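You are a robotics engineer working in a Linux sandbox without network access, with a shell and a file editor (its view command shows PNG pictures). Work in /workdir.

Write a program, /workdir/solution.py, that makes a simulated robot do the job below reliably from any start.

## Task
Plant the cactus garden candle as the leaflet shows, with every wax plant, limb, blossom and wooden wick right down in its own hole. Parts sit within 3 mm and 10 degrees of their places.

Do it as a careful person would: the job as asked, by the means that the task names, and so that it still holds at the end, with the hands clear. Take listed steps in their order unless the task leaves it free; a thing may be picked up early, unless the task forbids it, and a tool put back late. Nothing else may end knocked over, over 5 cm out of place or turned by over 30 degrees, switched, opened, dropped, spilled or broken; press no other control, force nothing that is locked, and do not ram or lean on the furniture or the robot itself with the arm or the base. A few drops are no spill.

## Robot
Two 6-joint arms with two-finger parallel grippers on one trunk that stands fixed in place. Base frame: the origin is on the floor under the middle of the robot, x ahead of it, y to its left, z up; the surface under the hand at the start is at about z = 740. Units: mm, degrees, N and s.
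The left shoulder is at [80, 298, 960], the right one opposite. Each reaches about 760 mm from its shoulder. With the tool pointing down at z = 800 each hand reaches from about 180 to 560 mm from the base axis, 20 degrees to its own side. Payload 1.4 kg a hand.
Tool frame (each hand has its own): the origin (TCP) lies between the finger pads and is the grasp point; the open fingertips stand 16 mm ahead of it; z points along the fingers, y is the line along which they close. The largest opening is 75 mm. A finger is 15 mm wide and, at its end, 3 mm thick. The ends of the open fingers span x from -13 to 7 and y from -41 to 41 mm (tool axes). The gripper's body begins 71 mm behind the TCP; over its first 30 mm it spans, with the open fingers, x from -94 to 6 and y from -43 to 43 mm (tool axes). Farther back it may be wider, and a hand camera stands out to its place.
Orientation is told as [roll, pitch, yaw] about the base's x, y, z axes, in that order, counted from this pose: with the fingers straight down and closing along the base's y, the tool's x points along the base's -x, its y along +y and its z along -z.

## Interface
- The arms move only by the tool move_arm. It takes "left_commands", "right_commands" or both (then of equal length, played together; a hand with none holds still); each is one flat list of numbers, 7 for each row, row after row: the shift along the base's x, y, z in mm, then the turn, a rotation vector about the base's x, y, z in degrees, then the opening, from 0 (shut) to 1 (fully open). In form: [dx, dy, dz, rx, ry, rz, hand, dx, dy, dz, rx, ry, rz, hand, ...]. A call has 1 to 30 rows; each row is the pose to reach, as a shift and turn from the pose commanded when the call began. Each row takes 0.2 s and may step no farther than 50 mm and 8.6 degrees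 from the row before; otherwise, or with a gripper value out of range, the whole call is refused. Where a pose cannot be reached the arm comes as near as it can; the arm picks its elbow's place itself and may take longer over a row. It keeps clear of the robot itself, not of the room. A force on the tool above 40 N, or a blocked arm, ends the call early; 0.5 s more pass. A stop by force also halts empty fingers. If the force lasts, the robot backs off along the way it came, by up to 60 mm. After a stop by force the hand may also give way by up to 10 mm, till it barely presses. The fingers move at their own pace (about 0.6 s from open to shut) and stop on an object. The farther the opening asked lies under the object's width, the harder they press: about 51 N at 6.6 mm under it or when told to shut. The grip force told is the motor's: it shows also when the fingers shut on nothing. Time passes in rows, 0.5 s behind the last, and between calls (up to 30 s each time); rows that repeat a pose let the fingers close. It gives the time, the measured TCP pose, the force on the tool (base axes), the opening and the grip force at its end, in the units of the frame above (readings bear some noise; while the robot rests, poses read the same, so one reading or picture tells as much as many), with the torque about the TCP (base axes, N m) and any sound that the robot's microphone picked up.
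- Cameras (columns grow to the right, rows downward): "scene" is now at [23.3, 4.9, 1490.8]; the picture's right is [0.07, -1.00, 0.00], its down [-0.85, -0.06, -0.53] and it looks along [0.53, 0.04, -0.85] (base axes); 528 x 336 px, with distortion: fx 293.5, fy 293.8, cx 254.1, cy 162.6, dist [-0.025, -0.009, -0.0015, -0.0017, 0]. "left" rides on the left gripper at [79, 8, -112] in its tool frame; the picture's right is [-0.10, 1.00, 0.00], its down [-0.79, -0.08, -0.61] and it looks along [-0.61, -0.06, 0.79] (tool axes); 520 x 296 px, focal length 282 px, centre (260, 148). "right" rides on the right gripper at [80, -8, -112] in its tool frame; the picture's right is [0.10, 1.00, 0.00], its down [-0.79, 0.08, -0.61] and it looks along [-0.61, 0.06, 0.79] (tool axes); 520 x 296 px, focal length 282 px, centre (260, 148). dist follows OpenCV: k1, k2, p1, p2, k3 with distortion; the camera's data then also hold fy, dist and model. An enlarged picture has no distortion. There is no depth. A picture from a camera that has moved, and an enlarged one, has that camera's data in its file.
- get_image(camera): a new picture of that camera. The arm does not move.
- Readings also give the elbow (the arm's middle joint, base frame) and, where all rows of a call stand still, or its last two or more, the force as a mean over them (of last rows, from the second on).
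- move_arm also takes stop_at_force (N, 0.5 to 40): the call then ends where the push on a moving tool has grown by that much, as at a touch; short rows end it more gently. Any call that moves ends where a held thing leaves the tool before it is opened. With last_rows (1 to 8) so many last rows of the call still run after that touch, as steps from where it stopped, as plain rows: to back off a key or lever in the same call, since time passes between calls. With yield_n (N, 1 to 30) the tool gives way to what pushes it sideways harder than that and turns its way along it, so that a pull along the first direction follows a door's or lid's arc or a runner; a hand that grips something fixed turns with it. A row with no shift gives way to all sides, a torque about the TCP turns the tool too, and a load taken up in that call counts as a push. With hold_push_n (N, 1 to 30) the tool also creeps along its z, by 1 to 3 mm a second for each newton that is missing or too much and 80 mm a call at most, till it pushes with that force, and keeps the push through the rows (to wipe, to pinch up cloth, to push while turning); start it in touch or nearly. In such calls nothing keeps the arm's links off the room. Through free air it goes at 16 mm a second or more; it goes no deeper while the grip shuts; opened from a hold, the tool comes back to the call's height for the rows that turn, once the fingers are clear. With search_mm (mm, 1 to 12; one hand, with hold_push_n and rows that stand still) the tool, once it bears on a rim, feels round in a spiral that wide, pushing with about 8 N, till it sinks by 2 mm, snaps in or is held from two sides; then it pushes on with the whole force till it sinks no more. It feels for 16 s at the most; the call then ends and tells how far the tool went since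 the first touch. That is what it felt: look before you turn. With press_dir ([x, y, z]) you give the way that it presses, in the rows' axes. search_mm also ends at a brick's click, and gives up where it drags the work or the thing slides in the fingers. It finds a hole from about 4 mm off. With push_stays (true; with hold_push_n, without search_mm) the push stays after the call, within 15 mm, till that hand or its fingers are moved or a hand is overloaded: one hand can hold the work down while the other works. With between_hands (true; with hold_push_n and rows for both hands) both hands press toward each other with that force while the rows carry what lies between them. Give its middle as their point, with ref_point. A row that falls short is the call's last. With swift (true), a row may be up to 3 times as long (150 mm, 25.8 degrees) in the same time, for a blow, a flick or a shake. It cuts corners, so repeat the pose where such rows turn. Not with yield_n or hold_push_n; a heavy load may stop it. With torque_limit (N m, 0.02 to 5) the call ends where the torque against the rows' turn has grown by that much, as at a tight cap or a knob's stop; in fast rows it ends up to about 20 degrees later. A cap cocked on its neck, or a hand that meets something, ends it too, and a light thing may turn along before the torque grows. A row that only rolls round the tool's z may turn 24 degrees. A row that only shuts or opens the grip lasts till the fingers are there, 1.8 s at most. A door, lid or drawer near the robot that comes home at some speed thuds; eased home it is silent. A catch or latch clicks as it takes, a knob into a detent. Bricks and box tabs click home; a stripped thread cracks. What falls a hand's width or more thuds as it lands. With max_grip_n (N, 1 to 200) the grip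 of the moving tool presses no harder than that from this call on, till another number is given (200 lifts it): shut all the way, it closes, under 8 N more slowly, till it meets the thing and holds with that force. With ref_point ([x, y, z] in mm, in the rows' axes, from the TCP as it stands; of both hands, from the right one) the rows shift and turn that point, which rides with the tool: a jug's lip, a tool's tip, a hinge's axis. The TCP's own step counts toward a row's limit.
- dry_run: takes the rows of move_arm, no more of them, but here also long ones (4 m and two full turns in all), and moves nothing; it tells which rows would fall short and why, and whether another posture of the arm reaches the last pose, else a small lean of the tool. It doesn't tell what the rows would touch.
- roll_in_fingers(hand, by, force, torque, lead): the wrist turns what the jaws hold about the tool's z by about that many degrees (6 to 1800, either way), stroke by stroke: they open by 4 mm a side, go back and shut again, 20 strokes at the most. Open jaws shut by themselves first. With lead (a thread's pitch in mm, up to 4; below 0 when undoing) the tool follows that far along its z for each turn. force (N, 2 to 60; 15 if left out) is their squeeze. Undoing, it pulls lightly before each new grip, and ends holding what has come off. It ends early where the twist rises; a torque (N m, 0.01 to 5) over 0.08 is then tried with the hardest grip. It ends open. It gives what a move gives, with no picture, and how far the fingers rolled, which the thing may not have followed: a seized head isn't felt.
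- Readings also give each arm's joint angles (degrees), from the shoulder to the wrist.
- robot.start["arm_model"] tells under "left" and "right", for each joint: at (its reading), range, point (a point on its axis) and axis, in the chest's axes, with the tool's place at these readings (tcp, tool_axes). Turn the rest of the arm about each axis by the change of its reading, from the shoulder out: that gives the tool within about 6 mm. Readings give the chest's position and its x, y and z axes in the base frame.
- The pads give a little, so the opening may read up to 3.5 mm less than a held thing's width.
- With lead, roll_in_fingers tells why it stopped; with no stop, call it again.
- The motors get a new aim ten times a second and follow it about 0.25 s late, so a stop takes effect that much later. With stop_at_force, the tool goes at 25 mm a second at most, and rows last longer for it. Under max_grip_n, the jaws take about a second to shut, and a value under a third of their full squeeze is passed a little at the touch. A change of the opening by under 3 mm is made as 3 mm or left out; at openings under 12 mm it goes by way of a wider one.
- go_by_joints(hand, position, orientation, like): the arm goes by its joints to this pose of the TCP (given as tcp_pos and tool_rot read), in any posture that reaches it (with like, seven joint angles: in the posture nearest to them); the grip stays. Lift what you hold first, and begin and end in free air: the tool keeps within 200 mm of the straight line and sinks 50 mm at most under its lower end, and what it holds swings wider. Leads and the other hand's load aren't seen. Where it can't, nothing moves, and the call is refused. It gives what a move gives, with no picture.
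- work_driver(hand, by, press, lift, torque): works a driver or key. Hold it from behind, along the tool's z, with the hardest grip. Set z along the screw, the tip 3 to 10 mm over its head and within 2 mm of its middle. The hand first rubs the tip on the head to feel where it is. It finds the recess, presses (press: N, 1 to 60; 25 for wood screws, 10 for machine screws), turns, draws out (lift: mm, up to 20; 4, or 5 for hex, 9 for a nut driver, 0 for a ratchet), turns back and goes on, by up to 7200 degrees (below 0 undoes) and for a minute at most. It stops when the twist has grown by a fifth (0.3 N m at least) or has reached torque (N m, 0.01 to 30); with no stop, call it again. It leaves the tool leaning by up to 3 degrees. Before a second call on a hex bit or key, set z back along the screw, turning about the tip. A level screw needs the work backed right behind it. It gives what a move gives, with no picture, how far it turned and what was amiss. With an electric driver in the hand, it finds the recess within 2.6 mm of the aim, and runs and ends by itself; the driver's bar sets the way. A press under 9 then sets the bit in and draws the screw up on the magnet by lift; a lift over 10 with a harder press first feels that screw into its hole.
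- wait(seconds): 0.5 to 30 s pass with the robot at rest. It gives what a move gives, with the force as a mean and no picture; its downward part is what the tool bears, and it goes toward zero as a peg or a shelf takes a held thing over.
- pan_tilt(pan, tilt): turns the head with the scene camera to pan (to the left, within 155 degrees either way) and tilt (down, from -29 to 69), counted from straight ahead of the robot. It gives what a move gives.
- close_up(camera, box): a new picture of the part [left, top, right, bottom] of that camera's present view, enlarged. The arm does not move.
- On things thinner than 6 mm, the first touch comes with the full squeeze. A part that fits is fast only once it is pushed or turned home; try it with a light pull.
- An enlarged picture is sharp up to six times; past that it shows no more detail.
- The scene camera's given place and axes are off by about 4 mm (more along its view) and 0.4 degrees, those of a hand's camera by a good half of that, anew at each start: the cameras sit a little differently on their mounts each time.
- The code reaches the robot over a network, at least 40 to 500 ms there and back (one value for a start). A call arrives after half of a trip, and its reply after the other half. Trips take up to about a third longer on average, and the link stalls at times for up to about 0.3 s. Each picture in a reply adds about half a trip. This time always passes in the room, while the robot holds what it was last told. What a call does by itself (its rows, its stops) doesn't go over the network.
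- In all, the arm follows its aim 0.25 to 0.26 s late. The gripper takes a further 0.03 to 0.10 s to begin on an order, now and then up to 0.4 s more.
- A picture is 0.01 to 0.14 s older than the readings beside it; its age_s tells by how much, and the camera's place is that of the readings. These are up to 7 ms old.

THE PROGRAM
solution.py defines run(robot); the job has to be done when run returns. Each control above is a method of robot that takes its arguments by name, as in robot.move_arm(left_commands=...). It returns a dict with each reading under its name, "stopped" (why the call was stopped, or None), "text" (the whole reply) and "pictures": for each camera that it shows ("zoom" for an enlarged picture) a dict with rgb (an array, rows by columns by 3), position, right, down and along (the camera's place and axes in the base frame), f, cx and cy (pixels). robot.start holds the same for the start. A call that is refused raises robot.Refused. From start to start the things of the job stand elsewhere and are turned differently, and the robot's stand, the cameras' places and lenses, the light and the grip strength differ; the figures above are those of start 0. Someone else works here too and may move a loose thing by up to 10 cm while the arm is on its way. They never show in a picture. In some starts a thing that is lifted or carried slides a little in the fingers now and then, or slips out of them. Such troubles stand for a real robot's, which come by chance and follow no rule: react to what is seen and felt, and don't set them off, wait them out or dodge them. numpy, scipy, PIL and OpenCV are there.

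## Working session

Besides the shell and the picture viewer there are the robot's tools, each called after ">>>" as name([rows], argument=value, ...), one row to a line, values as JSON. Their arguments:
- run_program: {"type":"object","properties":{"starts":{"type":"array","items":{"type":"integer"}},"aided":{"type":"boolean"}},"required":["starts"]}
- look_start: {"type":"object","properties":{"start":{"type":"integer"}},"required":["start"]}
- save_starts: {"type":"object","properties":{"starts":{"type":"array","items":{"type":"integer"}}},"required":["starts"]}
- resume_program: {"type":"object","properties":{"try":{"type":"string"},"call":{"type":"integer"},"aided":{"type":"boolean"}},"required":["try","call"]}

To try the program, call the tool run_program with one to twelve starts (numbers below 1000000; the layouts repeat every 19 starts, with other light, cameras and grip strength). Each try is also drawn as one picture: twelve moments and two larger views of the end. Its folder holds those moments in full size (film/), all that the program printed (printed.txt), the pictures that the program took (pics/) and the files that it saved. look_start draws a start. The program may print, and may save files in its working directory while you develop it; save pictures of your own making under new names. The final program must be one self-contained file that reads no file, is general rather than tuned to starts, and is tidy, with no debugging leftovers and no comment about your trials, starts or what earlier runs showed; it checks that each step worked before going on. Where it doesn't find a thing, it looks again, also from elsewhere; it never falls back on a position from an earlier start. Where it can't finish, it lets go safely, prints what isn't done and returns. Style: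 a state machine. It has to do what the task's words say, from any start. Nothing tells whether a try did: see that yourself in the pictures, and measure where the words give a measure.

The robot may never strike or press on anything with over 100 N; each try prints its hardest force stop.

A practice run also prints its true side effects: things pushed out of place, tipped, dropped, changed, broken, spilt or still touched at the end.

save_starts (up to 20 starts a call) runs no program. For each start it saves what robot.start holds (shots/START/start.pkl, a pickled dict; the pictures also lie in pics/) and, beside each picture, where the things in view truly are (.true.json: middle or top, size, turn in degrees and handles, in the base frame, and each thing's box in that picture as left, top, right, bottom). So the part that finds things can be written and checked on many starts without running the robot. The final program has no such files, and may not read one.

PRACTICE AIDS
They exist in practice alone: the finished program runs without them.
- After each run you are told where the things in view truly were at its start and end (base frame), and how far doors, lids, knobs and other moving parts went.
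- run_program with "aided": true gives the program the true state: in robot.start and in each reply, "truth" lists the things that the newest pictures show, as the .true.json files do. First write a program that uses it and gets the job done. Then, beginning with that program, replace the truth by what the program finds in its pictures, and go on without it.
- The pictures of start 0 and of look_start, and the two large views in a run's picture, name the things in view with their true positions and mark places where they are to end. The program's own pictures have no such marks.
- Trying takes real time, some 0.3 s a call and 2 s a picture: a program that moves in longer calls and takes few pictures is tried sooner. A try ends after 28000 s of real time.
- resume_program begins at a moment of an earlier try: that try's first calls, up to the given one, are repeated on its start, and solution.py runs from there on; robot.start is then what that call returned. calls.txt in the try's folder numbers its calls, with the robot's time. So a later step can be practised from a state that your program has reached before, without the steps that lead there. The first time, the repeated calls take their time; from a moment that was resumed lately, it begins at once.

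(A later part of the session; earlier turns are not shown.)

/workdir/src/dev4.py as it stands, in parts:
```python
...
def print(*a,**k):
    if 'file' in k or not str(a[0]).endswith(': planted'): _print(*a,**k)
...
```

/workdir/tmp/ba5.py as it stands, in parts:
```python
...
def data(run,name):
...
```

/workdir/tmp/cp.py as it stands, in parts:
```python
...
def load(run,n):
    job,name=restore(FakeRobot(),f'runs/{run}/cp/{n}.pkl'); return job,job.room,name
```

```bash
cd /workdir && cat > tmp/d1.py <<'EOF'
import pickle,glob,sys,numpy as np,collections
np.set_printoptions(precision=1,suppress=True,linewidth=200)
D=[dict(r,run=f.split('/')[1][-2:]) for f in sorted(glob.glob(f'runs/{sys.argv[1]}*/data.pkl')) for r in pickle.load(open(f,'rb'))]
for kind,peg in (('wick',11),('small pad',9)):
    R=[r for r in D if r['kind']==kind]
    for r in R:
        r['ok']=abs(r['end'][2])<2.5 and np.linalg.norm(r['end'][:2])<4.5; r['n']=len(r['steps']) if r['ok'] else 0
        r['slip']=r['end'][2]<-2.5
    print(kind,len(R))
    print(' hover err',np.std([r['hover']-r['d'] for r in R],0),'mean',np.mean([r['hover']-r['d'] for r in R],0),' land-hover mean',np.mean([r['land']-r['hover'] for r in R],0),'sd',np.std([r['land']-r['hover'] for r in R],0))
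    for name in sorted({r['name'] for r in R}):
        for lo,hi in ((0,0.01),(0.01,1.8),(1.8,4)):
            S=[r for r in R if r['name']==name and lo<=np.linalg.norm(r['d'])<hi]; c=collections.Counter(r['n'] for r in S)
            print('  ',name,(lo,hi),len(S),[c[k] for k in (1,2,3,4)],'fail',c[0],'slip',sum(r['slip'] for r in S))
    print('  seated offsets',np.mean([r['end'] for r in R if r['ok']],0),np.std([r['end'] for r in R if r['ok']],0),'home presses',collections.Counter(len(r['home']) for r in R if r['ok']))
    for run in sorted({r['run'] for r in R}):
        S=[r for r in R if r['run']==run]; K=[r['end'] for r in S if r['ok']]
        print('   ',run,len(S),'ok',len(K),'slip',sum(r['slip'] for r in S),np.mean(K,0),np.std(K,0),S[0]['q'])
EOF
python tmp/d1.py 034; grep -h "out of reach," runs/034*/trace.txt | cut -c1-220 | sort | uniq -c | head -20; grep -h anchor runs/034*/trace.txt | tr -d '\n' | sed 's/anchor//g;s/  */ /g'
```

```text
wick 210
 hover err [0.6 0.5 1.3] mean [-0.1 -0.  13.7]  land-hover mean [ 0.4  0.1 -2.8] sd [0.8 0.7 1.6]
   A (0, 0.01) 21 [3, 15, 0, 1] fail 2 slip 0
   A (0.01, 1.8) 19 [1, 11, 2, 1] fail 4 slip 0
   A (1.8, 4) 18 [0, 3, 3, 4] fail 8 slip 0
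   B (0, 0.01) 29 [17, 6, 2, 3] fail 1 slip 0
   B (0.01, 1.8) 19 [6, 10, 2, 1] fail 0 slip 0
   B (1.8, 4) 32 [4, 17, 3, 0] fail 8 slip 0
   C (0, 0.01) 22 [8, 10, 0, 0] fail 4 slip 0
   C (0.01, 1.8) 25 [10, 8, 0, 2] fail 5 slip 0
   C (1.8, 4) 25 [0, 2, 0, 2] fail 21 slip 0
  seated offsets [-0.1  0.1  1.1] [0.6 0.8 0.5] home presses Counter({1: 133, 2: 21, 3: 3})
    t1 49 ok 38 slip 0 [-0.2 -0.   1.4] [0.6 0.7 0.3] [ 30.7  59.6  60.4  18.  -20.2  26.1]
    t3 32 ok 23 slip 0 [ 0.6 -0.1  1.2] [0.5 0.6 0.5] [ 26.   65.   44.9  39.6 -16.8  23.4]
    t5 42 ok 30 slip 0 [-0.4  0.2  0.7] [0.4 0.7 0.5] [ -8.7  58.9  55.2  56.  -42.1  74.2]
    t7 48 ok 40 slip 0 [ 0.1 -0.1  1.1] [0.6 0.6 0.4] [-29.1  54.3  64.1  37.9 -30.3  47.3]
    t9 39 ok 26 slip 0 [-0.2  0.9  0.8] [0.5 0.7 0.3] [ 31.7  65.4  43.   53.   28.1 -53.1]
small pad 205
 hover err [0.5 0.6 1.4] mean [-0.  -0.  12.2]  land-hover mean [ 0.4 -0.1 -3.9] sd [0.9 0.7 2.2]
   A (0, 0.01) 21 [18, 1, 0, 0] fail 2 slip 0
   A (0.01, 1.8) 11 [7, 0, 1, 0] fail 3 slip 0
   A (1.8, 4) 23 [13, 2, 2, 1] fail 5 slip 0
   B (0, 0.01) 18 [11, 1, 2, 2] fail 2 slip 0
   B (0.01, 1.8) 18 [8, 3, 2, 0] fail 5 slip 0
   B (1.8, 4) 25 [7, 8, 2, 5] fail 3 slip 0
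   C (0, 0.01) 30 [22, 2, 0, 0] fail 6 slip 0
   C (0.01, 1.8) 27 [17, 1, 2, 0] fail 7 slip 0
   C (1.8, 4) 32 [13, 1, 0, 2] fail 16 slip 3
  seated offsets [ 0.3 -0.7  1.3] [0.7 0.9 0.8] home presses Counter({1: 120, 2: 22, 3: 14})
    t0 43 ok 19 slip 1 [ 0.6 -1.6  1.9] [0.6 0.9 0.4] [-42.1  60.3  49.3  27.1  39.5 -21.2]
    t2 48 ok 41 slip 1 [-0.1 -0.4  0.8] [0.6 0.6 0.6] [-45.6  54.8  60.6  26.8  44.3 -16.5]
    t4 48 ok 43 slip 0 [ 0.2 -0.8  0.6] [0.5 0.5 0.5] [  8.3  51.9  52.6  70.8  28.9 -82.6]
    t6 48 ok 40 slip 0 [ 0.6 -0.8  2. ] [0.7 1.1 0.4] [-40.3  65.1  53.1   0.8  43.4  -4. ]
    t8 18 ok 13 slip 1 [0.4 0.4 1.8] [1.1 0.8 0.4] [18.9 37.9 89.8  7.5 -8.6 20.3]
      1    !! ['left hand out of reach, approached as far as the arm can: row 18 (row 18: the arm would meet the other arm; short by 6.0 mm and 1.0 degrees)']
      1    !! ['left hand out of reach, approached as far as the arm can: row 20 (row 20: the arm would meet the other arm; short by 4.0 mm and 0.0 degrees)']
      1    !! ['left hand out of reach, approached as far as the arm can: row 4 (row 4: the arm would meet the other arm; short by 6.0 mm and 0.0 degrees)']
      1    !! ['right hand out of reach, approached as far as the arm can: row 12 (row 12: the arm would meet the other arm; short by 4.0 mm and 1.0 degrees)']
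      1    !! ['right hand out of reach, approached as far as the arm can: row 12 (row 12: the arm would meet the other arm; short by 5.0 mm and 1.0 degrees)']
      1    !! ['right hand out of reach, approached as far as the arm can: row 14 (row 14: the arm would meet the other arm; short by 4.0 mm and 1.0 degrees)']
      1    !! ['right hand out of reach, approached as far as the arm can: row 4 (row 4: the arm would meet the other arm; short by 5.0 mm and 0.0 degrees)']
      1    !! ['right hand out of reach, approached as far as the arm can: row 5 (row 5: the arm would meet the other arm; short by 5.0 mm and 0.0 degrees)']
      1    !! ['right hand out of reach, approached as far as the arm can: row 6 (row 6: the arm would meet the other arm; short by 3.0 mm and 0.0 degrees)']
      1    !! ['right hand out of reach, approached as far as the arm can: row 6 (row 6: the arm would meet the other arm; short by 4.0 mm and 0.0 degrees)']
 left 34.7 left 8.1 left 9.7 right 6.9 right 0.0 left 18.2 right 21.4 right 9.0 right 7.5 right 5.6 right 15.6 right 7.9 right 5.7 right 0.0 left 10.6 right 8.8 left 6.5 left 7.5 left 7.0 right 6.3 right 6.9 right 4.6 right 6.4
```

```bash
cd /workdir && cat >> tmp/d1.py <<'EOF'
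if len(sys.argv)>2:
    f=lambda v:'('+','.join('%.1f'%x for x in v)+')'
    for r in D:
        if eval(sys.argv[2]): print(r['run'],r['name'],r['k'],f(r['d'][:2]),'L',f(r['land']),' '.join(map(f,r['steps'])),'H',' '.join(map(f,r['home'])),'E',f(r['end']))
EOF
python tmp/d1.py 034 "r['kind']=='small pad' and not r['ok'] and (r['name']!='C' or r['k']==0)" | tail -26;  python tmp/d1.py 034 "r['kind']=='wick' and not r['ok'] and r['name']=='B'" | tail -9
```

```text
t0 A 0 (-0.0,0.0) L (0.5,-0.1,7.5) (-0.8,0.5,2.4) H (-0.4,-0.2,2.1) (0.7,2.5,2.7) (1.5,2.3,2.3) E (1.2,3.5,3.4)
t0 B 1 (-1.0,-0.4) L (-0.4,2.6,10.3) (-2.0,0.6,6.5) (-0.9,1.9,5.9) (-0.8,2.7,5.6) (-0.6,2.5,6.0) H  E (0.3,1.8,6.1)
t0 A 2 (-2.4,-1.9) L (-0.1,-3.4,11.6) (-1.1,-4.2,9.0) (-3.6,-1.8,6.4) (-2.7,-2.0,6.0) (-2.0,-2.2,5.9) H (0.2,-1.4,5.5) (2.2,-2.7,5.8) (2.1,-3.3,5.2) E (1.2,-0.9,6.5)
t0 C 0 (0.0,0.0) L (-0.8,-0.5,7.7) (-0.2,-1.5,5.8) (-0.2,-1.8,4.5) H (0.1,-1.4,4.9) (0.2,-2.2,4.7) (1.0,-2.8,1.6) E (0.2,-0.5,2.9)
t0 C 0 (0.0,-0.0) L (-0.8,0.2,6.3) (-0.4,-1.4,3.6) H (0.3,-1.3,3.4) (0.9,-2.1,1.7) (1.9,-3.5,1.8) E (0.9,-1.6,2.8)
t0 A 1 (1.1,0.1) L (1.8,-0.1,11.0) (2.6,-1.2,11.1) (1.1,-2.2,11.2) (2.4,-2.0,11.0) (0.2,-0.4,2.5) H (1.9,-2.4,2.0) (0.8,-2.8,1.7) (1.5,-3.9,1.9) E (1.1,-1.5,2.9)
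t0 C 0 (0.0,-0.0) L (1.1,-1.0,10.2) (0.2,-2.0,9.5) (-0.5,-2.1,9.5) (0.4,-1.6,9.8) (-0.1,-1.5,9.1) H  E (-0.2,-1.4,10.0)
t0 B 0 (-0.0,0.0) L (1.2,-1.2,13.2) (-0.4,-2.4,11.0) (-0.4,-1.6,10.9) (-0.8,-1.8,10.8) (0.9,-1.5,11.1) H  E (-0.4,-1.4,11.3)
t0 B 2 (1.3,-0.0) L (2.5,-0.3,11.5) (1.2,-1.6,11.2) (0.5,-2.6,10.8) (0.7,-0.6,10.2) (0.6,-2.2,10.2) H  E (0.4,-2.0,11.8)
t0 B 0 (0.0,-0.0) L (-0.1,0.1,7.8) (-0.1,0.5,6.0) (-1.2,-1.8,6.6) (-0.6,-0.7,6.2) (1.2,0.8,7.2) H  E (0.5,-0.4,6.9)
t0 A 1 (1.8,2.4) L (2.3,1.5,9.5) (1.9,1.3,9.2) (2.7,2.1,9.6) (1.8,0.6,9.9) (2.2,1.5,9.0) H  E (1.5,0.2,11.4)
t0 C 0 (0.0,0.0) L (0.8,-0.1,11.1) (0.8,-0.1,10.2) (0.8,-1.1,10.5) (1.1,-0.8,10.9) (0.2,-0.6,9.8) H  E (0.3,-0.6,9.7)
t2 C 0 (0.0,-0.0) L (-0.8,0.4,4.7) (-0.5,-0.1,2.7) H (0.6,-0.8,2.4) (1.2,-1.8,2.8) (1.4,-2.6,2.7) E (1.3,-0.4,3.1)
t2 B 1 (0.8,-0.4) L (-0.1,-0.1,5.6) (-1.8,0.5,3.9) H (0.6,-0.8,2.8) (0.7,-1.0,2.6) (1.4,-2.3,2.2) E (1.5,-0.5,3.3)
t4 A 2 (1.0,2.2) L (3.7,2.3,9.5) (1.0,1.8,9.1) (2.8,2.2,9.0) (1.6,1.5,9.0) (2.2,1.6,9.2) H  E (-0.9,-0.1,6.7)
t4 B 1 (-0.0,0.0) L (0.8,-0.8,7.4) (0.2,-1.6,7.2) (-0.7,-1.7,5.7) (-0.4,-1.7,5.6) (-0.3,-1.6,6.1) H  E (-0.2,-2.0,6.1)
t4 B 1 (-2.0,-1.8) L (-1.4,-1.6,8.9) (-2.2,-2.9,8.7) (-2.7,-2.7,6.5) (-2.9,-3.2,5.1) (-3.4,-2.5,6.0) H  E (0.1,-1.2,6.0)
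t4 B 2 (-1.0,-0.4) L (-1.6,-0.0,6.3) (-1.7,-1.0,5.5) (-2.6,-1.2,5.5) (-2.4,-1.7,5.3) (-1.2,-1.5,6.3) H  E (-0.3,-0.4,6.8)
t6 C 0 (0.0,-0.0) L (0.8,0.3,11.2) (0.7,-1.0,10.5) (0.8,-2.1,10.3) (0.9,-1.3,10.3) (1.7,-1.9,10.6) H  E (0.6,-1.0,11.5)
t6 B 1 (-1.2,1.7) L (-0.3,0.7,11.2) (-0.7,0.7,11.6) (-0.4,0.3,11.7) (-0.8,1.7,10.9) (-1.7,0.6,6.9) H  E (-1.2,0.7,7.1)
t6 A 2 (-1.1,-0.2) L (-1.8,-0.2,7.4) (-1.8,-0.5,5.3) (-2.3,-1.3,2.2) H (-1.2,-2.1,1.9) (0.1,-2.1,1.8) (0.8,-3.2,1.6) E (0.4,-2.2,2.7)
t6 A 0 (-0.0,0.0) L (-0.6,-0.8,8.7) (-0.8,-0.6,6.4) (-0.7,0.4,2.5) H (-1.1,-1.0,1.7) (0.7,-0.3,1.9) (0.6,-1.1,1.5) E (1.1,-0.4,2.5)
t6 A 2 (0.5,-1.4) L (-0.4,-1.0,6.9) (-0.4,-0.3,2.0) H (-0.5,-0.5,1.7) (0.9,-1.9,1.6) (-0.7,-2.5,1.4) E (-0.3,-1.2,2.7)
t6 A 1 (1.5,1.9) L (2.0,2.8,10.5) (2.2,1.9,10.3) (1.9,1.1,10.0) (1.6,-0.0,10.3) (1.4,1.0,10.5) H  E (0.3,-0.1,9.8)
t8 A 1 (-0.9,-2.0) L (-0.1,-1.8,9.1) (0.4,-1.6,8.8) (-2.9,-1.7,4.4) H (1.6,0.9,3.3) (2.8,3.1,3.2) (3.1,1.7,2.5) E (2.6,2.2,3.6)
t8 B 1 (2.3,1.1) L (1.6,0.8,6.4) (-0.2,1.5,3.7) H (1.6,2.5,3.1) (2.8,2.8,2.8) (2.9,3.8,3.0) E (1.6,4.1,3.6)
t1 B 1 (-0.2,-2.2) L (0.7,-2.0,12.8) (1.3,-1.7,13.3) (1.7,-2.2,13.3) (1.8,-1.8,12.9) (0.4,-1.3,11.6) H  E (-0.5,-0.4,11.6)
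t1 B 1 (-2.4,0.9) L (-1.6,1.6,11.0) (-3.0,2.4,6.8) H (-1.5,0.4,1.0) E (-1.4,0.7,2.7)
t3 B 0 (0.0,0.0) L (-0.2,0.2,14.1) (-0.7,-0.3,7.8) (-0.4,-0.7,4.7) H (-0.5,-0.3,3.7) (1.1,-0.9,3.8) (1.7,-0.7,3.5) E (1.9,-1.6,3.7)
t3 B 2 (1.0,-2.2) L (1.9,-1.8,13.5) (0.6,-0.3,7.9) (0.4,-1.7,5.7) H (0.3,0.6,3.2) (1.2,-0.8,3.4) (1.7,-0.8,3.2) E (2.0,-1.0,3.7)
t5 B 2 (-2.1,1.7) L (-1.8,1.4,11.0) (-1.6,2.9,11.0) (-2.1,2.0,11.2) (-0.7,2.5,11.5) (-0.5,1.2,11.4) H  E (0.0,-0.0,12.6)
t5 B 2 (-2.5,-0.4) L (-2.6,-0.7,10.5) (-2.6,-0.5,11.0) (-1.8,-1.9,11.5) (-3.1,-1.9,10.5) (-2.2,-2.3,10.8) H  E (-1.3,-1.7,10.8)
t7 B 2 (2.4,0.4) L (3.9,0.2,12.3) (2.2,-0.2,12.0) (3.3,-0.2,12.1) (3.1,0.1,11.8) (3.9,-0.8,12.0) H  E (2.9,-0.9,12.1)
t9 B 2 (2.1,-2.1) L (2.4,-2.1,10.4) (1.9,-2.4,10.9) (2.1,-2.6,10.1) (2.0,-1.7,10.8) (0.9,-1.8,10.3) H  E (0.8,-1.0,10.9)
t9 B 2 (-2.2,-1.9) L (-1.0,-2.2,11.4) (-3.8,-1.0,11.0) (-2.9,-2.6,10.4) (-1.5,-1.0,10.6) (-2.5,-2.2,10.1) H  E (-1.1,-0.1,11.4)
```

```bash
cd /workdir; cat build.sh; wc -l src/*; cat src/00_head.py src/10_kin.py src/50_robot.py
```

```text
cd /workdir; cat src/[0-9]*.py "$@" > solution.py
    14 src/00_head.py
   128 src/10_kin.py
    21 src/20_board.py
   107 src/25_shapes.py
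    36 src/26_gripper.py
   142 src/28_terrain.py
   229 src/30_view.py
   393 src/35_fit.py
   395 src/50_robot.py
   337 src/60_room.py
    92 src/65_grasps.py
   226 src/70_plan.py
    41 src/75_goals.py
   264 src/80_job.py
    45 src/dev1.py
    33 src/dev2.py
    51 src/dev3.py
   116 src/dev4.py
     5 src/head.py
   119 src/kin.py
  2794 total
import re
from contextlib import suppress
from dataclasses import dataclass
from functools import cache, cached_property

import cv2
import numpy as np
from scipy import ndimage
from scipy.sparse.csgraph import dijkstra
from scipy.spatial import ConvexHull, cKDTree
from scipy.spatial.distance import cdist
from scipy.spatial.transform import Rotation


# ---------------------------------------------------------------- geometry
UP = np.array([0.0, 0, 1])
CROSS = np.vstack([np.eye(3), -np.eye(3)])


def rotation(v):
    return cv2.Rodrigues(np.asarray(v, float))[0]


def rotvec(R):
    return Rotation.from_matrix(R).as_rotvec()


def axis_turn(axis, degrees):
    """Rotation matrices about axis 0, 1 or 2, one for each of the angles."""
    a = np.radians(np.asarray(degrees, float))
    R = np.zeros(a.shape + (3, 3))
    i, j = (axis + 1) % 3, (axis + 2) % 3
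    R[..., axis, axis] = 1
    R[..., i, i] = R[..., j, j] = np.cos(a)
    R[..., j, i] = np.sin(a)
    R[..., i, j] = -np.sin(a)
    return R


def frame(R=np.eye(3), p=(0, 0, 0)):
    R, p = np.asarray(R, float), np.asarray(p, float)
    T = np.zeros(np.broadcast_shapes(R.shape[:-2], p.shape[:-1]) + (4, 4))
    T[..., :3, :3], T[..., :3, 3], T[..., 3, 3] = R, p, 1
    return T


def inverse(T):
    Rt = np.swapaxes(T[..., :3, :3], -1, -2)
    return frame(Rt, -(Rt @ T[..., :3, 3:])[..., 0])


def apply(T, X):
    X = np.asarray(X, float)
    if X.ndim == 1:
        return T[..., :3, :3] @ X + T[..., :3, 3]
    return X @ np.swapaxes(T[..., :3, :3], -1, -2) + T[..., None, :3, 3]


def shifted(T, d):
    T = T.copy()
    T[..., :3, 3] += d
    return T


def twist(x):
    """Frames of small shifts x[..., :3] in mm and turns x[..., 3:] in degrees."""
    if x.ndim == 1:
        return frame(rotation(np.radians(x[3:])), x[:3])
    return frame(Rotation.from_rotvec(x[:, 3:], degrees=True).as_matrix(), x[:, :3])


def unit(v):
    return v / np.linalg.norm(v, axis=-1, keepdims=True)


def apart(A, B):
    """Distance in mm and angle in degrees between two frames."""
    return (np.linalg.norm(A[:3, 3] - B[:3, 3]),
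            np.degrees(np.linalg.norm(rotvec(A[:3, :3].T @ B[:3, :3]))))


def blend(A, B, t):
    R = rotation(t * rotvec(B[:3, :3] @ A[:3, :3].T)) @ A[:3, :3]
    return frame(R, A[:3, 3] + t * (B[:3, 3] - A[:3, 3]))


def tool_turn(heading, lean, roll=0.0):
    """Tool axes with the fingers leaning from straight down toward a heading."""
    return axis_turn(2, heading) @ axis_turn(1, -np.asarray(lean, float)) @ DOWN @ axis_turn(2, roll)


# -------------------------------------------------------------- kinematics
DOWN = np.diag([-1.0, 1.0, -1.0])
SIDE = {"left": 1, "right": -1}
OTHER = {"left": "right", "right": "left"}
UPPER_ARM, FOREARM, FOREARM_BEND, WRIST_LINK = 264.0, 252.24, 13.76, 74.0
WRIST_TO_TCP = np.array([44.03, 0.0, 166.3])
FLANGE = np.array([[0.0, 0, 1], [0, 1, 0], [-1, 0, 0]])
LOW = np.array([-120.0, -88, 19, -88, -88, -118])
HIGH = np.array([120.0, 118, 175, 88, 88, 118])


def links(hand, q):
    """Frames of the upper arm, forearm, wrist and tool for joints (heading, shoulder, elbow, pitch, yaw, roll)."""
    q = np.asarray(q, float)
    Rz = axis_turn(2, q[..., 0])
    fore = q[..., 1] + q[..., 2] - 90
    Ru, Rf, Rw = (Rz @ axis_turn(1, angle) for angle in (q[..., 1], fore - FOREARM_BEND, fore + q[..., 3]))
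    shoulder = np.array([60.0, 300.0 * SIDE[hand], 960.0]) + 20 * Rz[..., 0]
    elbow = shoulder + UPPER_ARM * Ru[..., 2]
    wrist = elbow + FOREARM * Rf[..., 0]
    R = Rw @ axis_turn(2, q[..., 4]) @ axis_turn(0, q[..., 5]) @ FLANGE
    tcp = wrist + WRIST_LINK * Rw[..., 0] + R @ WRIST_TO_TCP
    return frame(Ru, shoulder), frame(Rf, elbow), frame(Rw, wrist), frame(R, tcp)


def forward(hand, q):
    return links(hand, q)[-1]


def backward(hand, T):
    """Joints for tool frames, and the degrees that they keep from their ends and from full stretch."""
    R = T[..., :3, :3]
    c = T[..., :3, 3] - R @ WRIST_TO_TCP - np.array([60.0, 300.0 * SIDE[hand], 960.0])
    heading = np.degrees(np.arctan2(c[..., 1], c[..., 0]))
    M = axis_turn(2, -heading) @ R @ FLANGE.T
    yaw = np.degrees(np.arcsin(np.clip(M[..., 1, 0], -1, 1)))
    pitch = np.arctan2(-M[..., 2, 0], M[..., 0, 0])
    roll = np.degrees(np.arctan2(-M[..., 1, 2], M[..., 1, 1]))
    r = np.hypot(c[..., 0], c[..., 1]) - 20 - WRIST_LINK * np.cos(pitch)
    z = c[..., 2] + WRIST_LINK * np.sin(pitch)
    cos = (r * r + z * z - UPPER_ARM ** 2 - FOREARM ** 2) / (2 * UPPER_ARM * FOREARM)
    bend = np.arccos(np.clip(cos, -1, 1))
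    shoulder = np.degrees(np.arctan2(r, z) - np.arctan2(FOREARM * np.sin(bend), UPPER_ARM + FOREARM * np.cos(bend)))
    elbow = np.degrees(bend) + FOREARM_BEND
    q = np.stack([heading, shoulder, elbow, np.degrees(pitch) - shoulder - elbow + 90, yaw, roll], -1)
    return q, np.minimum(np.minimum(q - LOW, HIGH - q).min(-1), 200 * (1 - cos))


def read_pose(reply, hand):
    R = Rotation.from_euler("xyz", reply[hand + "_tool_rot"], degrees=True).as_matrix()
    return frame(R @ DOWN, reply[hand + "_tcp_pos"])


# ---------------------------------------------------------------- the robot
FRICTION = np.array([0.15, 0.4, 0.3, 0.25, 0.25, 0.2])
# The joints' stiffness in N mm for each square degree.
STIFFNESS = np.array([80, 80, 80, 20, 10, 10]) * 1000 * np.radians(1) ** 2
FULL_OPENING, STANDOFF, LIFT = 75.0, 38.0, 32.0
LEVERS = np.array([11, 11, 8, 5, 3.5, 2.5])


class Trouble(Exception):
    """A step did not go as planned."""


class Link:
    """The line to the robot. It keeps the latest readings and the board's place."""

    def __init__(self, robot):
        self.robot, self.readings = robot, dict(robot.start)
        self.tools = {hand: read_pose(self.readings, hand) for hand in SIDE}
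        self.base = np.eye(4)
        self.free = np.ones(len(MARKS), bool)

    def call(self, name, **arguments):
        reply = getattr(self.robot, name)(**arguments)
        self.readings.update(reply)
        self.tools.update({hand: read_pose(reply, hand) for hand in SIDE if hand + "_tcp_pos" in reply})
        return reply

    def enlarge(self, camera, wide, middle, zoom):
        half = wide.size / 2 / np.clip(zoom, 1, 6)
        middle = np.clip(middle, half, wide.size - half)
        box = [float(v) for v in (*(middle - half), *(middle + half))]
        picture = self.call("close_up", camera=camera, box=box)["pictures"]["zoom"]
        return View(picture, wide.pose @ inverse(wide.given) @ given_pose(picture), wide.cast)


class Head:
    """The scene camera."""

    def __init__(self, link):
        self.link = link
        self.calibration = Calibration(self.cameras, [8, 8, 6, 0.8, 0.8, 0.8], [0.2, 0.2, 0.2, 0.01, 0.01, 0.01])
        self.wide = None

    def cameras(self, given, errors):
        T = self.link.base @ given
        return frame(twist(errors)[..., :3, :3] @ T[:3, :3], T[:3, 3] + errors[..., :3])

    def turn(self, pan, tilt):
        self.link.call("pan_tilt", pan=pan, tilt=tilt)
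        picture = self.link.call("get_image", camera="scene")["pictures"]["scene"]
        self.wide = View(picture, given_pose(picture))

    def look(self, X, zoom, learn=False):
        self.wide.pose = self.cameras(self.wide.given, self.calibration.errors)
        view = self.link.enlarge("scene", self.wide, self.wide.project(X), zoom)
        if learn:
            self.calibration.learn(view.given, view, self.link.free)
            view.pose = self.cameras(view.given, self.calibration.errors)
        return view


def tool_of_camera(R, mount, ray, X, distance):
    """Tool frames of the turns R whose camera has X on a ray of its own."""
    return frame(R, X - R @ (mount[:3, 3] + distance * mount[:3, :3] @ ray))


def fall_risk(X):
    """Grows with the height of places, and as they near the table's front edge."""
    return (-170 - X[..., 0]).clip(0) + 0.3 * (X[..., 2] - 880).clip(0)


def in_sight(camera, X, share):
    """Whether a place lies within a share of the field of a hand's camera."""
    Y = apply(inverse(camera), X)
    return (np.abs(Y[:2]) < share * Y[2] * np.array([0.92, 0.52])).all()


class Hand:
    """An arm with its gripper and camera. Frames are true ones, joints are as read."""

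    def __init__(self, link, name):
        self.link, self.name, self.other = link, name, None
        self.aim, self.opening = self.joints(), FULL_OPENING
        self.part, self.hold, self.width = None, None, 0.0
        self.wide, self.cast, self.slack = None, 0j, 2.0
        self.lag, self.side, self.play = np.zeros(6), np.ones(6), np.zeros(18)
        self.mount = self.given_mount = inverse(link.tools[name]) @ given_pose(link.readings["pictures"][name])
        self.root = frame(p=[60, 300 * SIDE[name], 960])
        self.calibration = Calibration(self.cameras,
                                       [2, 2, 2, 2.5, 2.5, 3, 8, 8, 4, 0.7, 1.2, 1] + [0.3] * 6,
                                       [0.12, 0.08, 0.1, 0.18, 0.18, 0.12] + [0] * 12)

    def read(self, what):
        return self.link.readings[f"{self.name}_{what}"]

    def joints(self):
        return backward(self.name, self.link.tools[self.name])[0]

    def base(self, errors):
        return self.link.base @ self.root @ twist(errors[..., 6:12]) @ inverse(self.root)

    def errors(self):
        """The arm's lasting errors, and those that the last pictures showed in its present posture."""
        return self.calibration.errors + self.play

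    def frames(self, q, errors=None):
        errors = self.errors() if errors is None else errors
        return self.base(errors) @ np.array(links(self.name, q + errors[..., :6]))

    def cameras(self, q, errors=None):
        errors = self.errors() if errors is None else errors
        return self.frames(q, errors)[-1] @ twist(errors[..., 12:]) @ self.mount

    def tool(self):
        return self.frames(self.joints())[-1]

    def body(self):
        frames = self.frames(self.joints())
        return list(zip(LINKS, frames)) + gripper(self.name, frames[-1], self.read("finger_gap"))

    def carry(self):
        """Keeps the pose of a held part up with the tool."""
        if self.part:
            self.part.pose = self.tool() @ self.hold

    def lose(self):
        """Takes in that the fingers no longer hold their part."""
        if self.part and not self.other.part:
            self.part.pose = None
        self.part = None

    def mend(self, shift, slack):
        """Takes in that the tool truly lies by a shift from where it was thought to be, within a slack."""
        self.play[6:9] += shift @ self.link.base[:3, :3]
        self.slack = min(self.slack, slack)
        self.wide.pose = shifted(self.wide.pose, shift)
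        self.carry()

    def in_view(self):
        """The solids of the gripper that its own camera can see."""
        return gripper(self.name, self.tool(), self.read("finger_gap"))[:7]

    def solve(self, T):
        """Joints for true tool frames, and the degrees that they keep from their ends."""
        errors = self.errors()
        q, margin = backward(self.name, inverse(self.base(errors)) @ T)
        q = q - errors[:6]
        return q, np.minimum(margin, np.minimum(q - LOW, HIGH - q).min(-1))

    def room(self, q, terrain, least=0, opening=None, body=None):
        """The tiers of margin that rows of joints keep from the terrain, the arm itself, and a body.

        Left to itself, it takes the gripper as it is, with its load, and the other arm for the body.
        """
        frames, (points, needs) = self.frames(q), gripper_points(self.name, self.opening if opening is None else opening)
        if opening is None and self.part:
            cloud = PART_CLOUDS[self.part.kind]
            points, needs = np.vstack([points, apply(self.hold, cloud.points)]), np.r_[needs, cloud.needs]
        if body is None:
            body = self.other.body() + (self.other.part.body() if self.other.part not in (None, self.part) else [])
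        X, needs = apply(frames[-1], points), np.maximum(needs, np.reshape(least, (-1, 1))) + np.zeros((len(q), 1), int)
        tiers = terrain.room(X, needs)
        clear = tiers > 0
        frames, X, needs = frames[:, clear], X[clear], needs[clear]
        upper, *lower = [apply(T, cloud.points) for T, cloud in zip(frames, LINK_CLOUDS)]
        lower = np.concatenate(lower, axis=1)
        itself = np.minimum(room_from(apply(inverse(frames[0]), X), 5, [(LINKS[0], np.eye(4))]),
                            room_from(X, 5, [(SHOULDER, self.link.base @ self.root)]))
        itself[(np.abs(upper[..., 1]) > WALLS).any(1)] = 0
        tiers[clear] = np.min([tiers[clear], 2 * itself, terrain.room(lower, np.array(5)), room_from(X, needs, body),
                               room_from(np.concatenate([upper, lower], axis=1), 5, body)], axis=0)
        return tiers

    def route(self, goal, terrain):
        """A short and clear path of joints to the goal that the robot accepts, or None.

        It leads through stations: first a few over and behind its ends, then ever more that are strewn about.
        """
        def cost(a, b):
            length = np.linalg.norm((b - a) * LEVERS)
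            q = np.linspace(a, b, int(length / 8) + 2)
            places = self.frames(q)[-1][:, :3, 3]
            from_ends = cdist(places, ends[:, :3, 3])
            tiers = self.room(q, terrain, (from_ends.min(1) / 7).astype(int).clip(0, 4))
            if (tiers[from_ends[:, 0] > 20] == 0).any():
                return np.inf
            risks = 0.3 * (835 - places[:, 2]).clip(0) + (0.3 * fall_risk(places) if self.part else 0)
            return 25 + length + (np.array([400, 80, 30, 6, 0])[tiers] + risks).sum()

        if self.room(goal[None], terrain)[0] == 0:
            return None
        ends, chance = self.frames(np.array([self.aim, goal]))[-1], np.random.default_rng(0)
        ways = (25 * UP, 55 * UP, 100 * UP, -40 * ends[:, :3, 2], 30 * UP - 80 * ends[:, :3, 2])
        q, margin = self.solve(np.concatenate([shifted(ends, way) for way in ways]))
        stations, known, refusals = np.vstack([self.aim, goal, q[margin > 2]]), {}, 0
        for count in (0, 150, 500):
            if count:
                spreads = chance.uniform(5, 50, (count, 1)) * [0.8, 0.6, 0.6, 1, 1, 1]
                q = np.clip(self.aim + chance.random((count, 1)).round(1) * (goal - self.aim)
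                            + spreads * chance.normal(size=(count, 6)), LOW + 8, HIGH - 8)
                stations = np.vstack([stations, q[self.room(q, terrain, 4) > 1]])
            costs = 25 + cdist(stations * LEVERS, stations * LEVERS)
            far = costs > np.sort(costs, axis=1)[:, :13][:, -1:]
            costs[far & far.T] = np.inf
            for (i, j), value in known.items():
                costs[i, j] = value
            while len(known) < 150 + count and refusals < 8:
                before, path = dijkstra(costs, indices=0, return_predecessors=True)[1], [1]
                while path[0] > 0:
                    path.insert(0, before[path[0]])
                if path[0] < 0:
                    break
                legs = list(zip(path, path[1:]))
                new = [leg for leg in legs if leg not in known]
                if not new and self.accepts(self.rows(stations[path[1:]])):
                    return list(stations[path[1:]])
                refusals += not new
                leg = (new or [max(legs, key=known.get)])[-1]
                costs[leg] = known[leg] = cost(*stations[list(leg)]) if new else np.inf
        return None

    def commands(self, rows):
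        origin, numbers, turn = forward(self.name, self.aim), [], np.zeros(3)
        for T in forward(self.name, np.array(rows)):
            short = np.degrees(rotvec(T[:3, :3] @ origin[:3, :3].T))
            turn = min(short, short - 360 * unit(short + 1e-9), key=lambda v: np.linalg.norm(v - turn))
            numbers += [*(T[:3, 3] - origin[:3, 3]), *turn, self.opening / FULL_OPENING]
        return {self.name + "_commands": [float(v) for v in numbers]}

    def accepts(self, rows):
        try:
            reply = self.link.call("dry_run", **self.commands(rows[::-(len(rows) // 30 + 1)][:30][::-1]))
        except self.link.robot.Refused:
            return False
        return "fall short" not in reply["text"]

    def send(self, rows, **options):
        """Plays rows of joints; raises Trouble if the arm does not get through them."""
        self.wide, self.slack = None, max(self.slack, 1.0)
        for batch in np.split(np.array(rows), range(30, len(rows), 30)):
            reply = self.link.call("move_arm", **self.commands(batch), **options)
            short = re.search(r"out of reach.*?row (\d+)", reply["text"])
            self.aim = self.joints() if reply["stopped"] else batch[int(short[1]) - 1 if short else -1]
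            self.carry()
            if reply["stopped"] or short:
                self.anchor()
                raise Trouble(f"the {self.name} arm did not get through: {reply['stopped'] or 'out of reach'}")

    def anchor(self):
        """Has the robot aim at the pose that it measures, with the elbow bent the usual way."""
        q, like = self.joints(), list(self.read("joint angles"))
        like[3] = max(like[3], float(LOW[2]))
        with suppress(self.link.robot.Refused):
            self.link.call("go_by_joints", hand=self.name, position=self.read("tcp_pos"),
                           orientation=self.read("tool_rot"), like=like)
            self.aim = q

    def rows(self, path, step=44.0):
        """Divides a path of joints into rows that the robot accepts."""
        rows = [self.aim]
        for goal in np.clip(path, LOW, HIGH):
            count = 1
            while True:
                piece = np.linspace(rows[-1], goal, count + 1)
                frames = forward(self.name, piece)
                if all(d < step and a < 8 for d, a in map(apart, frames, frames[1:])):
                    break
                count += 1 + count // 6
            rows += list(piece[1:])
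        return rows[1:]

    def travel(self, path):
        """Follows a path at speed, and eases into its corners and its end."""
        eased = []
        for start, goal in zip([self.aim] + path, path):
            length = max(np.linalg.norm((goal - start) * LEVERS), 1)
            eased += [goal + (start - goal) * rest / length for rest in (24, 7, 0) if rest < length]
        self.lag, self.play, self.slack = np.zeros(6), np.zeros(18), 2.0
        self.send(self.rows(eased))
        if apart(forward(self.name, self.aim), self.link.tools[self.name])[0] > 6.5:
            self.anchor()
            self.send(self.rows(path[-1:]))

    def reach(self, goal, terrain):
        """Goes to some joints if there is a clear way."""
        path = self.route(goal, terrain) if np.abs(goal - self.aim).max() > 0.5 else []
        if path:
            self.travel(path)
        return path is not None

    def glide(self, shift, step=4.0):
        """Shifts the tool along a straight line, each joint led by as much as its friction holds it back."""
        start, count = self.joints(), int(np.linalg.norm(shift) / step) + 1
        line, margins = self.solve(shifted(np.array([self.tool()] * (count + 1)), np.linspace(0, shift, count + 1)))
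        line = line[np.minimum.accumulate(margins) > 0]
        if len(line) > 1:
            lag = np.where(np.abs(line[-1] - start) > 0.15, np.sign(line[-1] - start) * FRICTION, self.aim - start)
            self.send(self.rows([(self.aim + start + lag) / 2, *(line + lag)]))

    def withdraw(self, terrain):
        """Takes a load out of a cramped place: straight up, or if that way is not clear, back along the fingers."""
        tool = self.tool()
        ways = np.array([LIFT * UP, 8 * UP - STANDOFF * tool[:3, 2]])
        self.glide(ways[(self.room(self.solve(shifted(np.array([tool] * 2), ways))[0], terrain) > 0).argmax()])

    def creep(self, T, start, fresh=False):
        """Comes to T slowly from the shift `start`, each joint turning one known way, so that its friction repeats.

        It learns from each try, and gives the shift that is left.
        """
        goal, margin = self.solve(T)
        if margin < 0:
            raise Trouble(f"the {self.name} arm does not reach there")
        back = self.solve(shifted(T, start))[0] - goal
        if fresh:
            self.side = np.sign(np.where(np.abs(back) > 0.12, back, self.joints() - goal + 1e-9))
            self.lag = -self.side * FRICTION
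        shares = (1, 1, 0.7, 0.5, 0.35, 0.25, 0.17, 0.1, 0.05, 0)
        self.send(self.rows([goal + self.lag + share * (back + 3 * self.side * FRICTION) for share in shares]))
        self.lag += 0.85 * np.clip(goal - self.joints(), -0.5, 0.5)
        return T[:3, 3] - self.tool()[:3, 3]

    def creep_on(self, T):
        """Goes on from a creep to T, as slowly and with the same lead."""
        count = int(apart(T, self.tool())[0] / 1.2) + 2
        self.send(self.rows(np.linspace(self.aim, self.solve(T)[0] + self.lag, count + 1)[1:]))

    def press(self, T, at, force, sway=0.0):
        """Aims at T and presses down through the place `at`, which circles and turns to and fro by `sway` mm and degrees."""
        share = np.linspace(0, 1, 30 if sway else 5)
        swell, angle = sway * np.sqrt(np.sin(np.pi * share).clip(0)), 2 * np.pi * share
        turns = axis_turn(2, swell * np.sin(2 * angle))
        circle = swell[:, None] * np.c_[np.cos(3 * angle), np.sin(3 * angle), 0 * angle]
        q = self.solve(T)[0]
        levers = (apply(self.frames(q + np.eye(6))[-1] @ inverse(T), at)[:, 2] - at[2])
        rows = self.solve(frame(turns, at + circle - turns @ at) @ T)[0] - force * levers / STIFFNESS
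        self.send(self.rows(rows + np.outer((1 - 5 * share).clip(0, 0.75), self.aim - rows[0])))

    def grip(self, opening, **options):
        if opening != self.opening:
            self.opening = float(opening)
            self.send([self.aim], **options)

    def look(self):
        """A wide picture. The holes that it shows correct the places of the camera and the tool."""
        for _ in range(4):
            picture, before = self.link.call("get_image", camera=self.name)["pictures"][self.name], self.link.tools[self.name]
            self.link.tools[self.name] = given_pose(picture) @ inverse(self.given_mount)
            if apart(before, self.link.tools[self.name])[0] < 1:
                break
        q = self.joints()
        self.wide = View(picture, self.cameras(q), self.cast)
        errors, marks = self.calibration.learn(q, self.wide, self.link.free)
        if marks:
            self.play, self.slack = errors - self.calibration.errors, 0.4
        self.wide.pose = self.cameras(q)
        self.carry()

    def zoom(self, X, radius):
        zoom = self.wide.size[1] / 2 / (radius * self.wide.scale(X))
        view = self.link.enlarge(self.name, self.wide, self.wide.project(X), zoom)
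        view.hand, view.slack = self, self.slack * max(np.linalg.norm(X - view.eye) / 300, 1)
        return view

    def find_fingers(self, views):
        """Learns where the camera truly sits, from what stays dark in like views before several grounds."""
        tool, gap = self.tool(), self.read("finger_gap")
        view, body = views[-1], gripper(self.name, np.eye(4), gap)
        tips = [Solid(apply(pose, solid.corners)) for solid, pose in (body[0], body[3])]
        near = silhouette(view, [(solid, tool) for solid in tips], 5)
        rest = silhouette(view, [(solid, tool @ pose) for solid, pose in body[1:3] + body[4:]], 2)
        grey = cv2.GaussianBlur(np.max([view.rgb.max(2) for view in views], axis=0), (0, 0), 0.6)
        dark = grey < cv2.threshold(grey[near], 0, 1, cv2.THRESH_OTSU)[0]
        view.slack = 0.01
        fit = Fit(tips, [Sight(view, dark & near, ~dark, rest)], tool, tool, [3, 3, 3, 0.05, 0.05, 0.05], 4)
        if fit.clash < 0.03:
            self.mount = inverse(fit.pose) @ tool @ self.mount

    def lookouts(self, X, distances):
        """Joints from which the camera faces X, with the camera's frames."""
        heading, lean, roll = np.meshgrid(np.arange(-135, 136, 15), np.arange(-12, 100, 11), (-80, -40, 0, 40, 80))
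        R = tool_turn(heading.ravel(), lean.ravel(), roll.ravel())
        tools = np.concatenate([tool_of_camera(R, self.mount, unit(np.array([0, down, 1])), X, distance)
                                for down in (0, -0.3) for distance in distances])
        q, margin = self.solve(tools)
        good = (margin > 10) & (np.abs(q[:, 4]) < 70) & (tools[:, 2, 3] > TABLE + 50)
        return q[good], tools[good] @ self.mount

    def marks_in_view(self, cameras):
        Y = apply(inverse(cameras), MARKS[self.link.free])
        steep = (cameras[:, None, 2, 3] - MARKS[self.link.free, 2]) > 0.28 * np.linalg.norm(Y, axis=-1)
        return (steep & (np.abs(Y[..., :2]) < Y[..., 2:] * [0.88, 0.5]).all(-1) & (Y[..., 2] < 520)
                & ((Y[..., 1] < -0.1 * Y[..., 2]) | (np.abs(Y[..., 0]) < 0.2 * Y[..., 2]))).sum(1)
```

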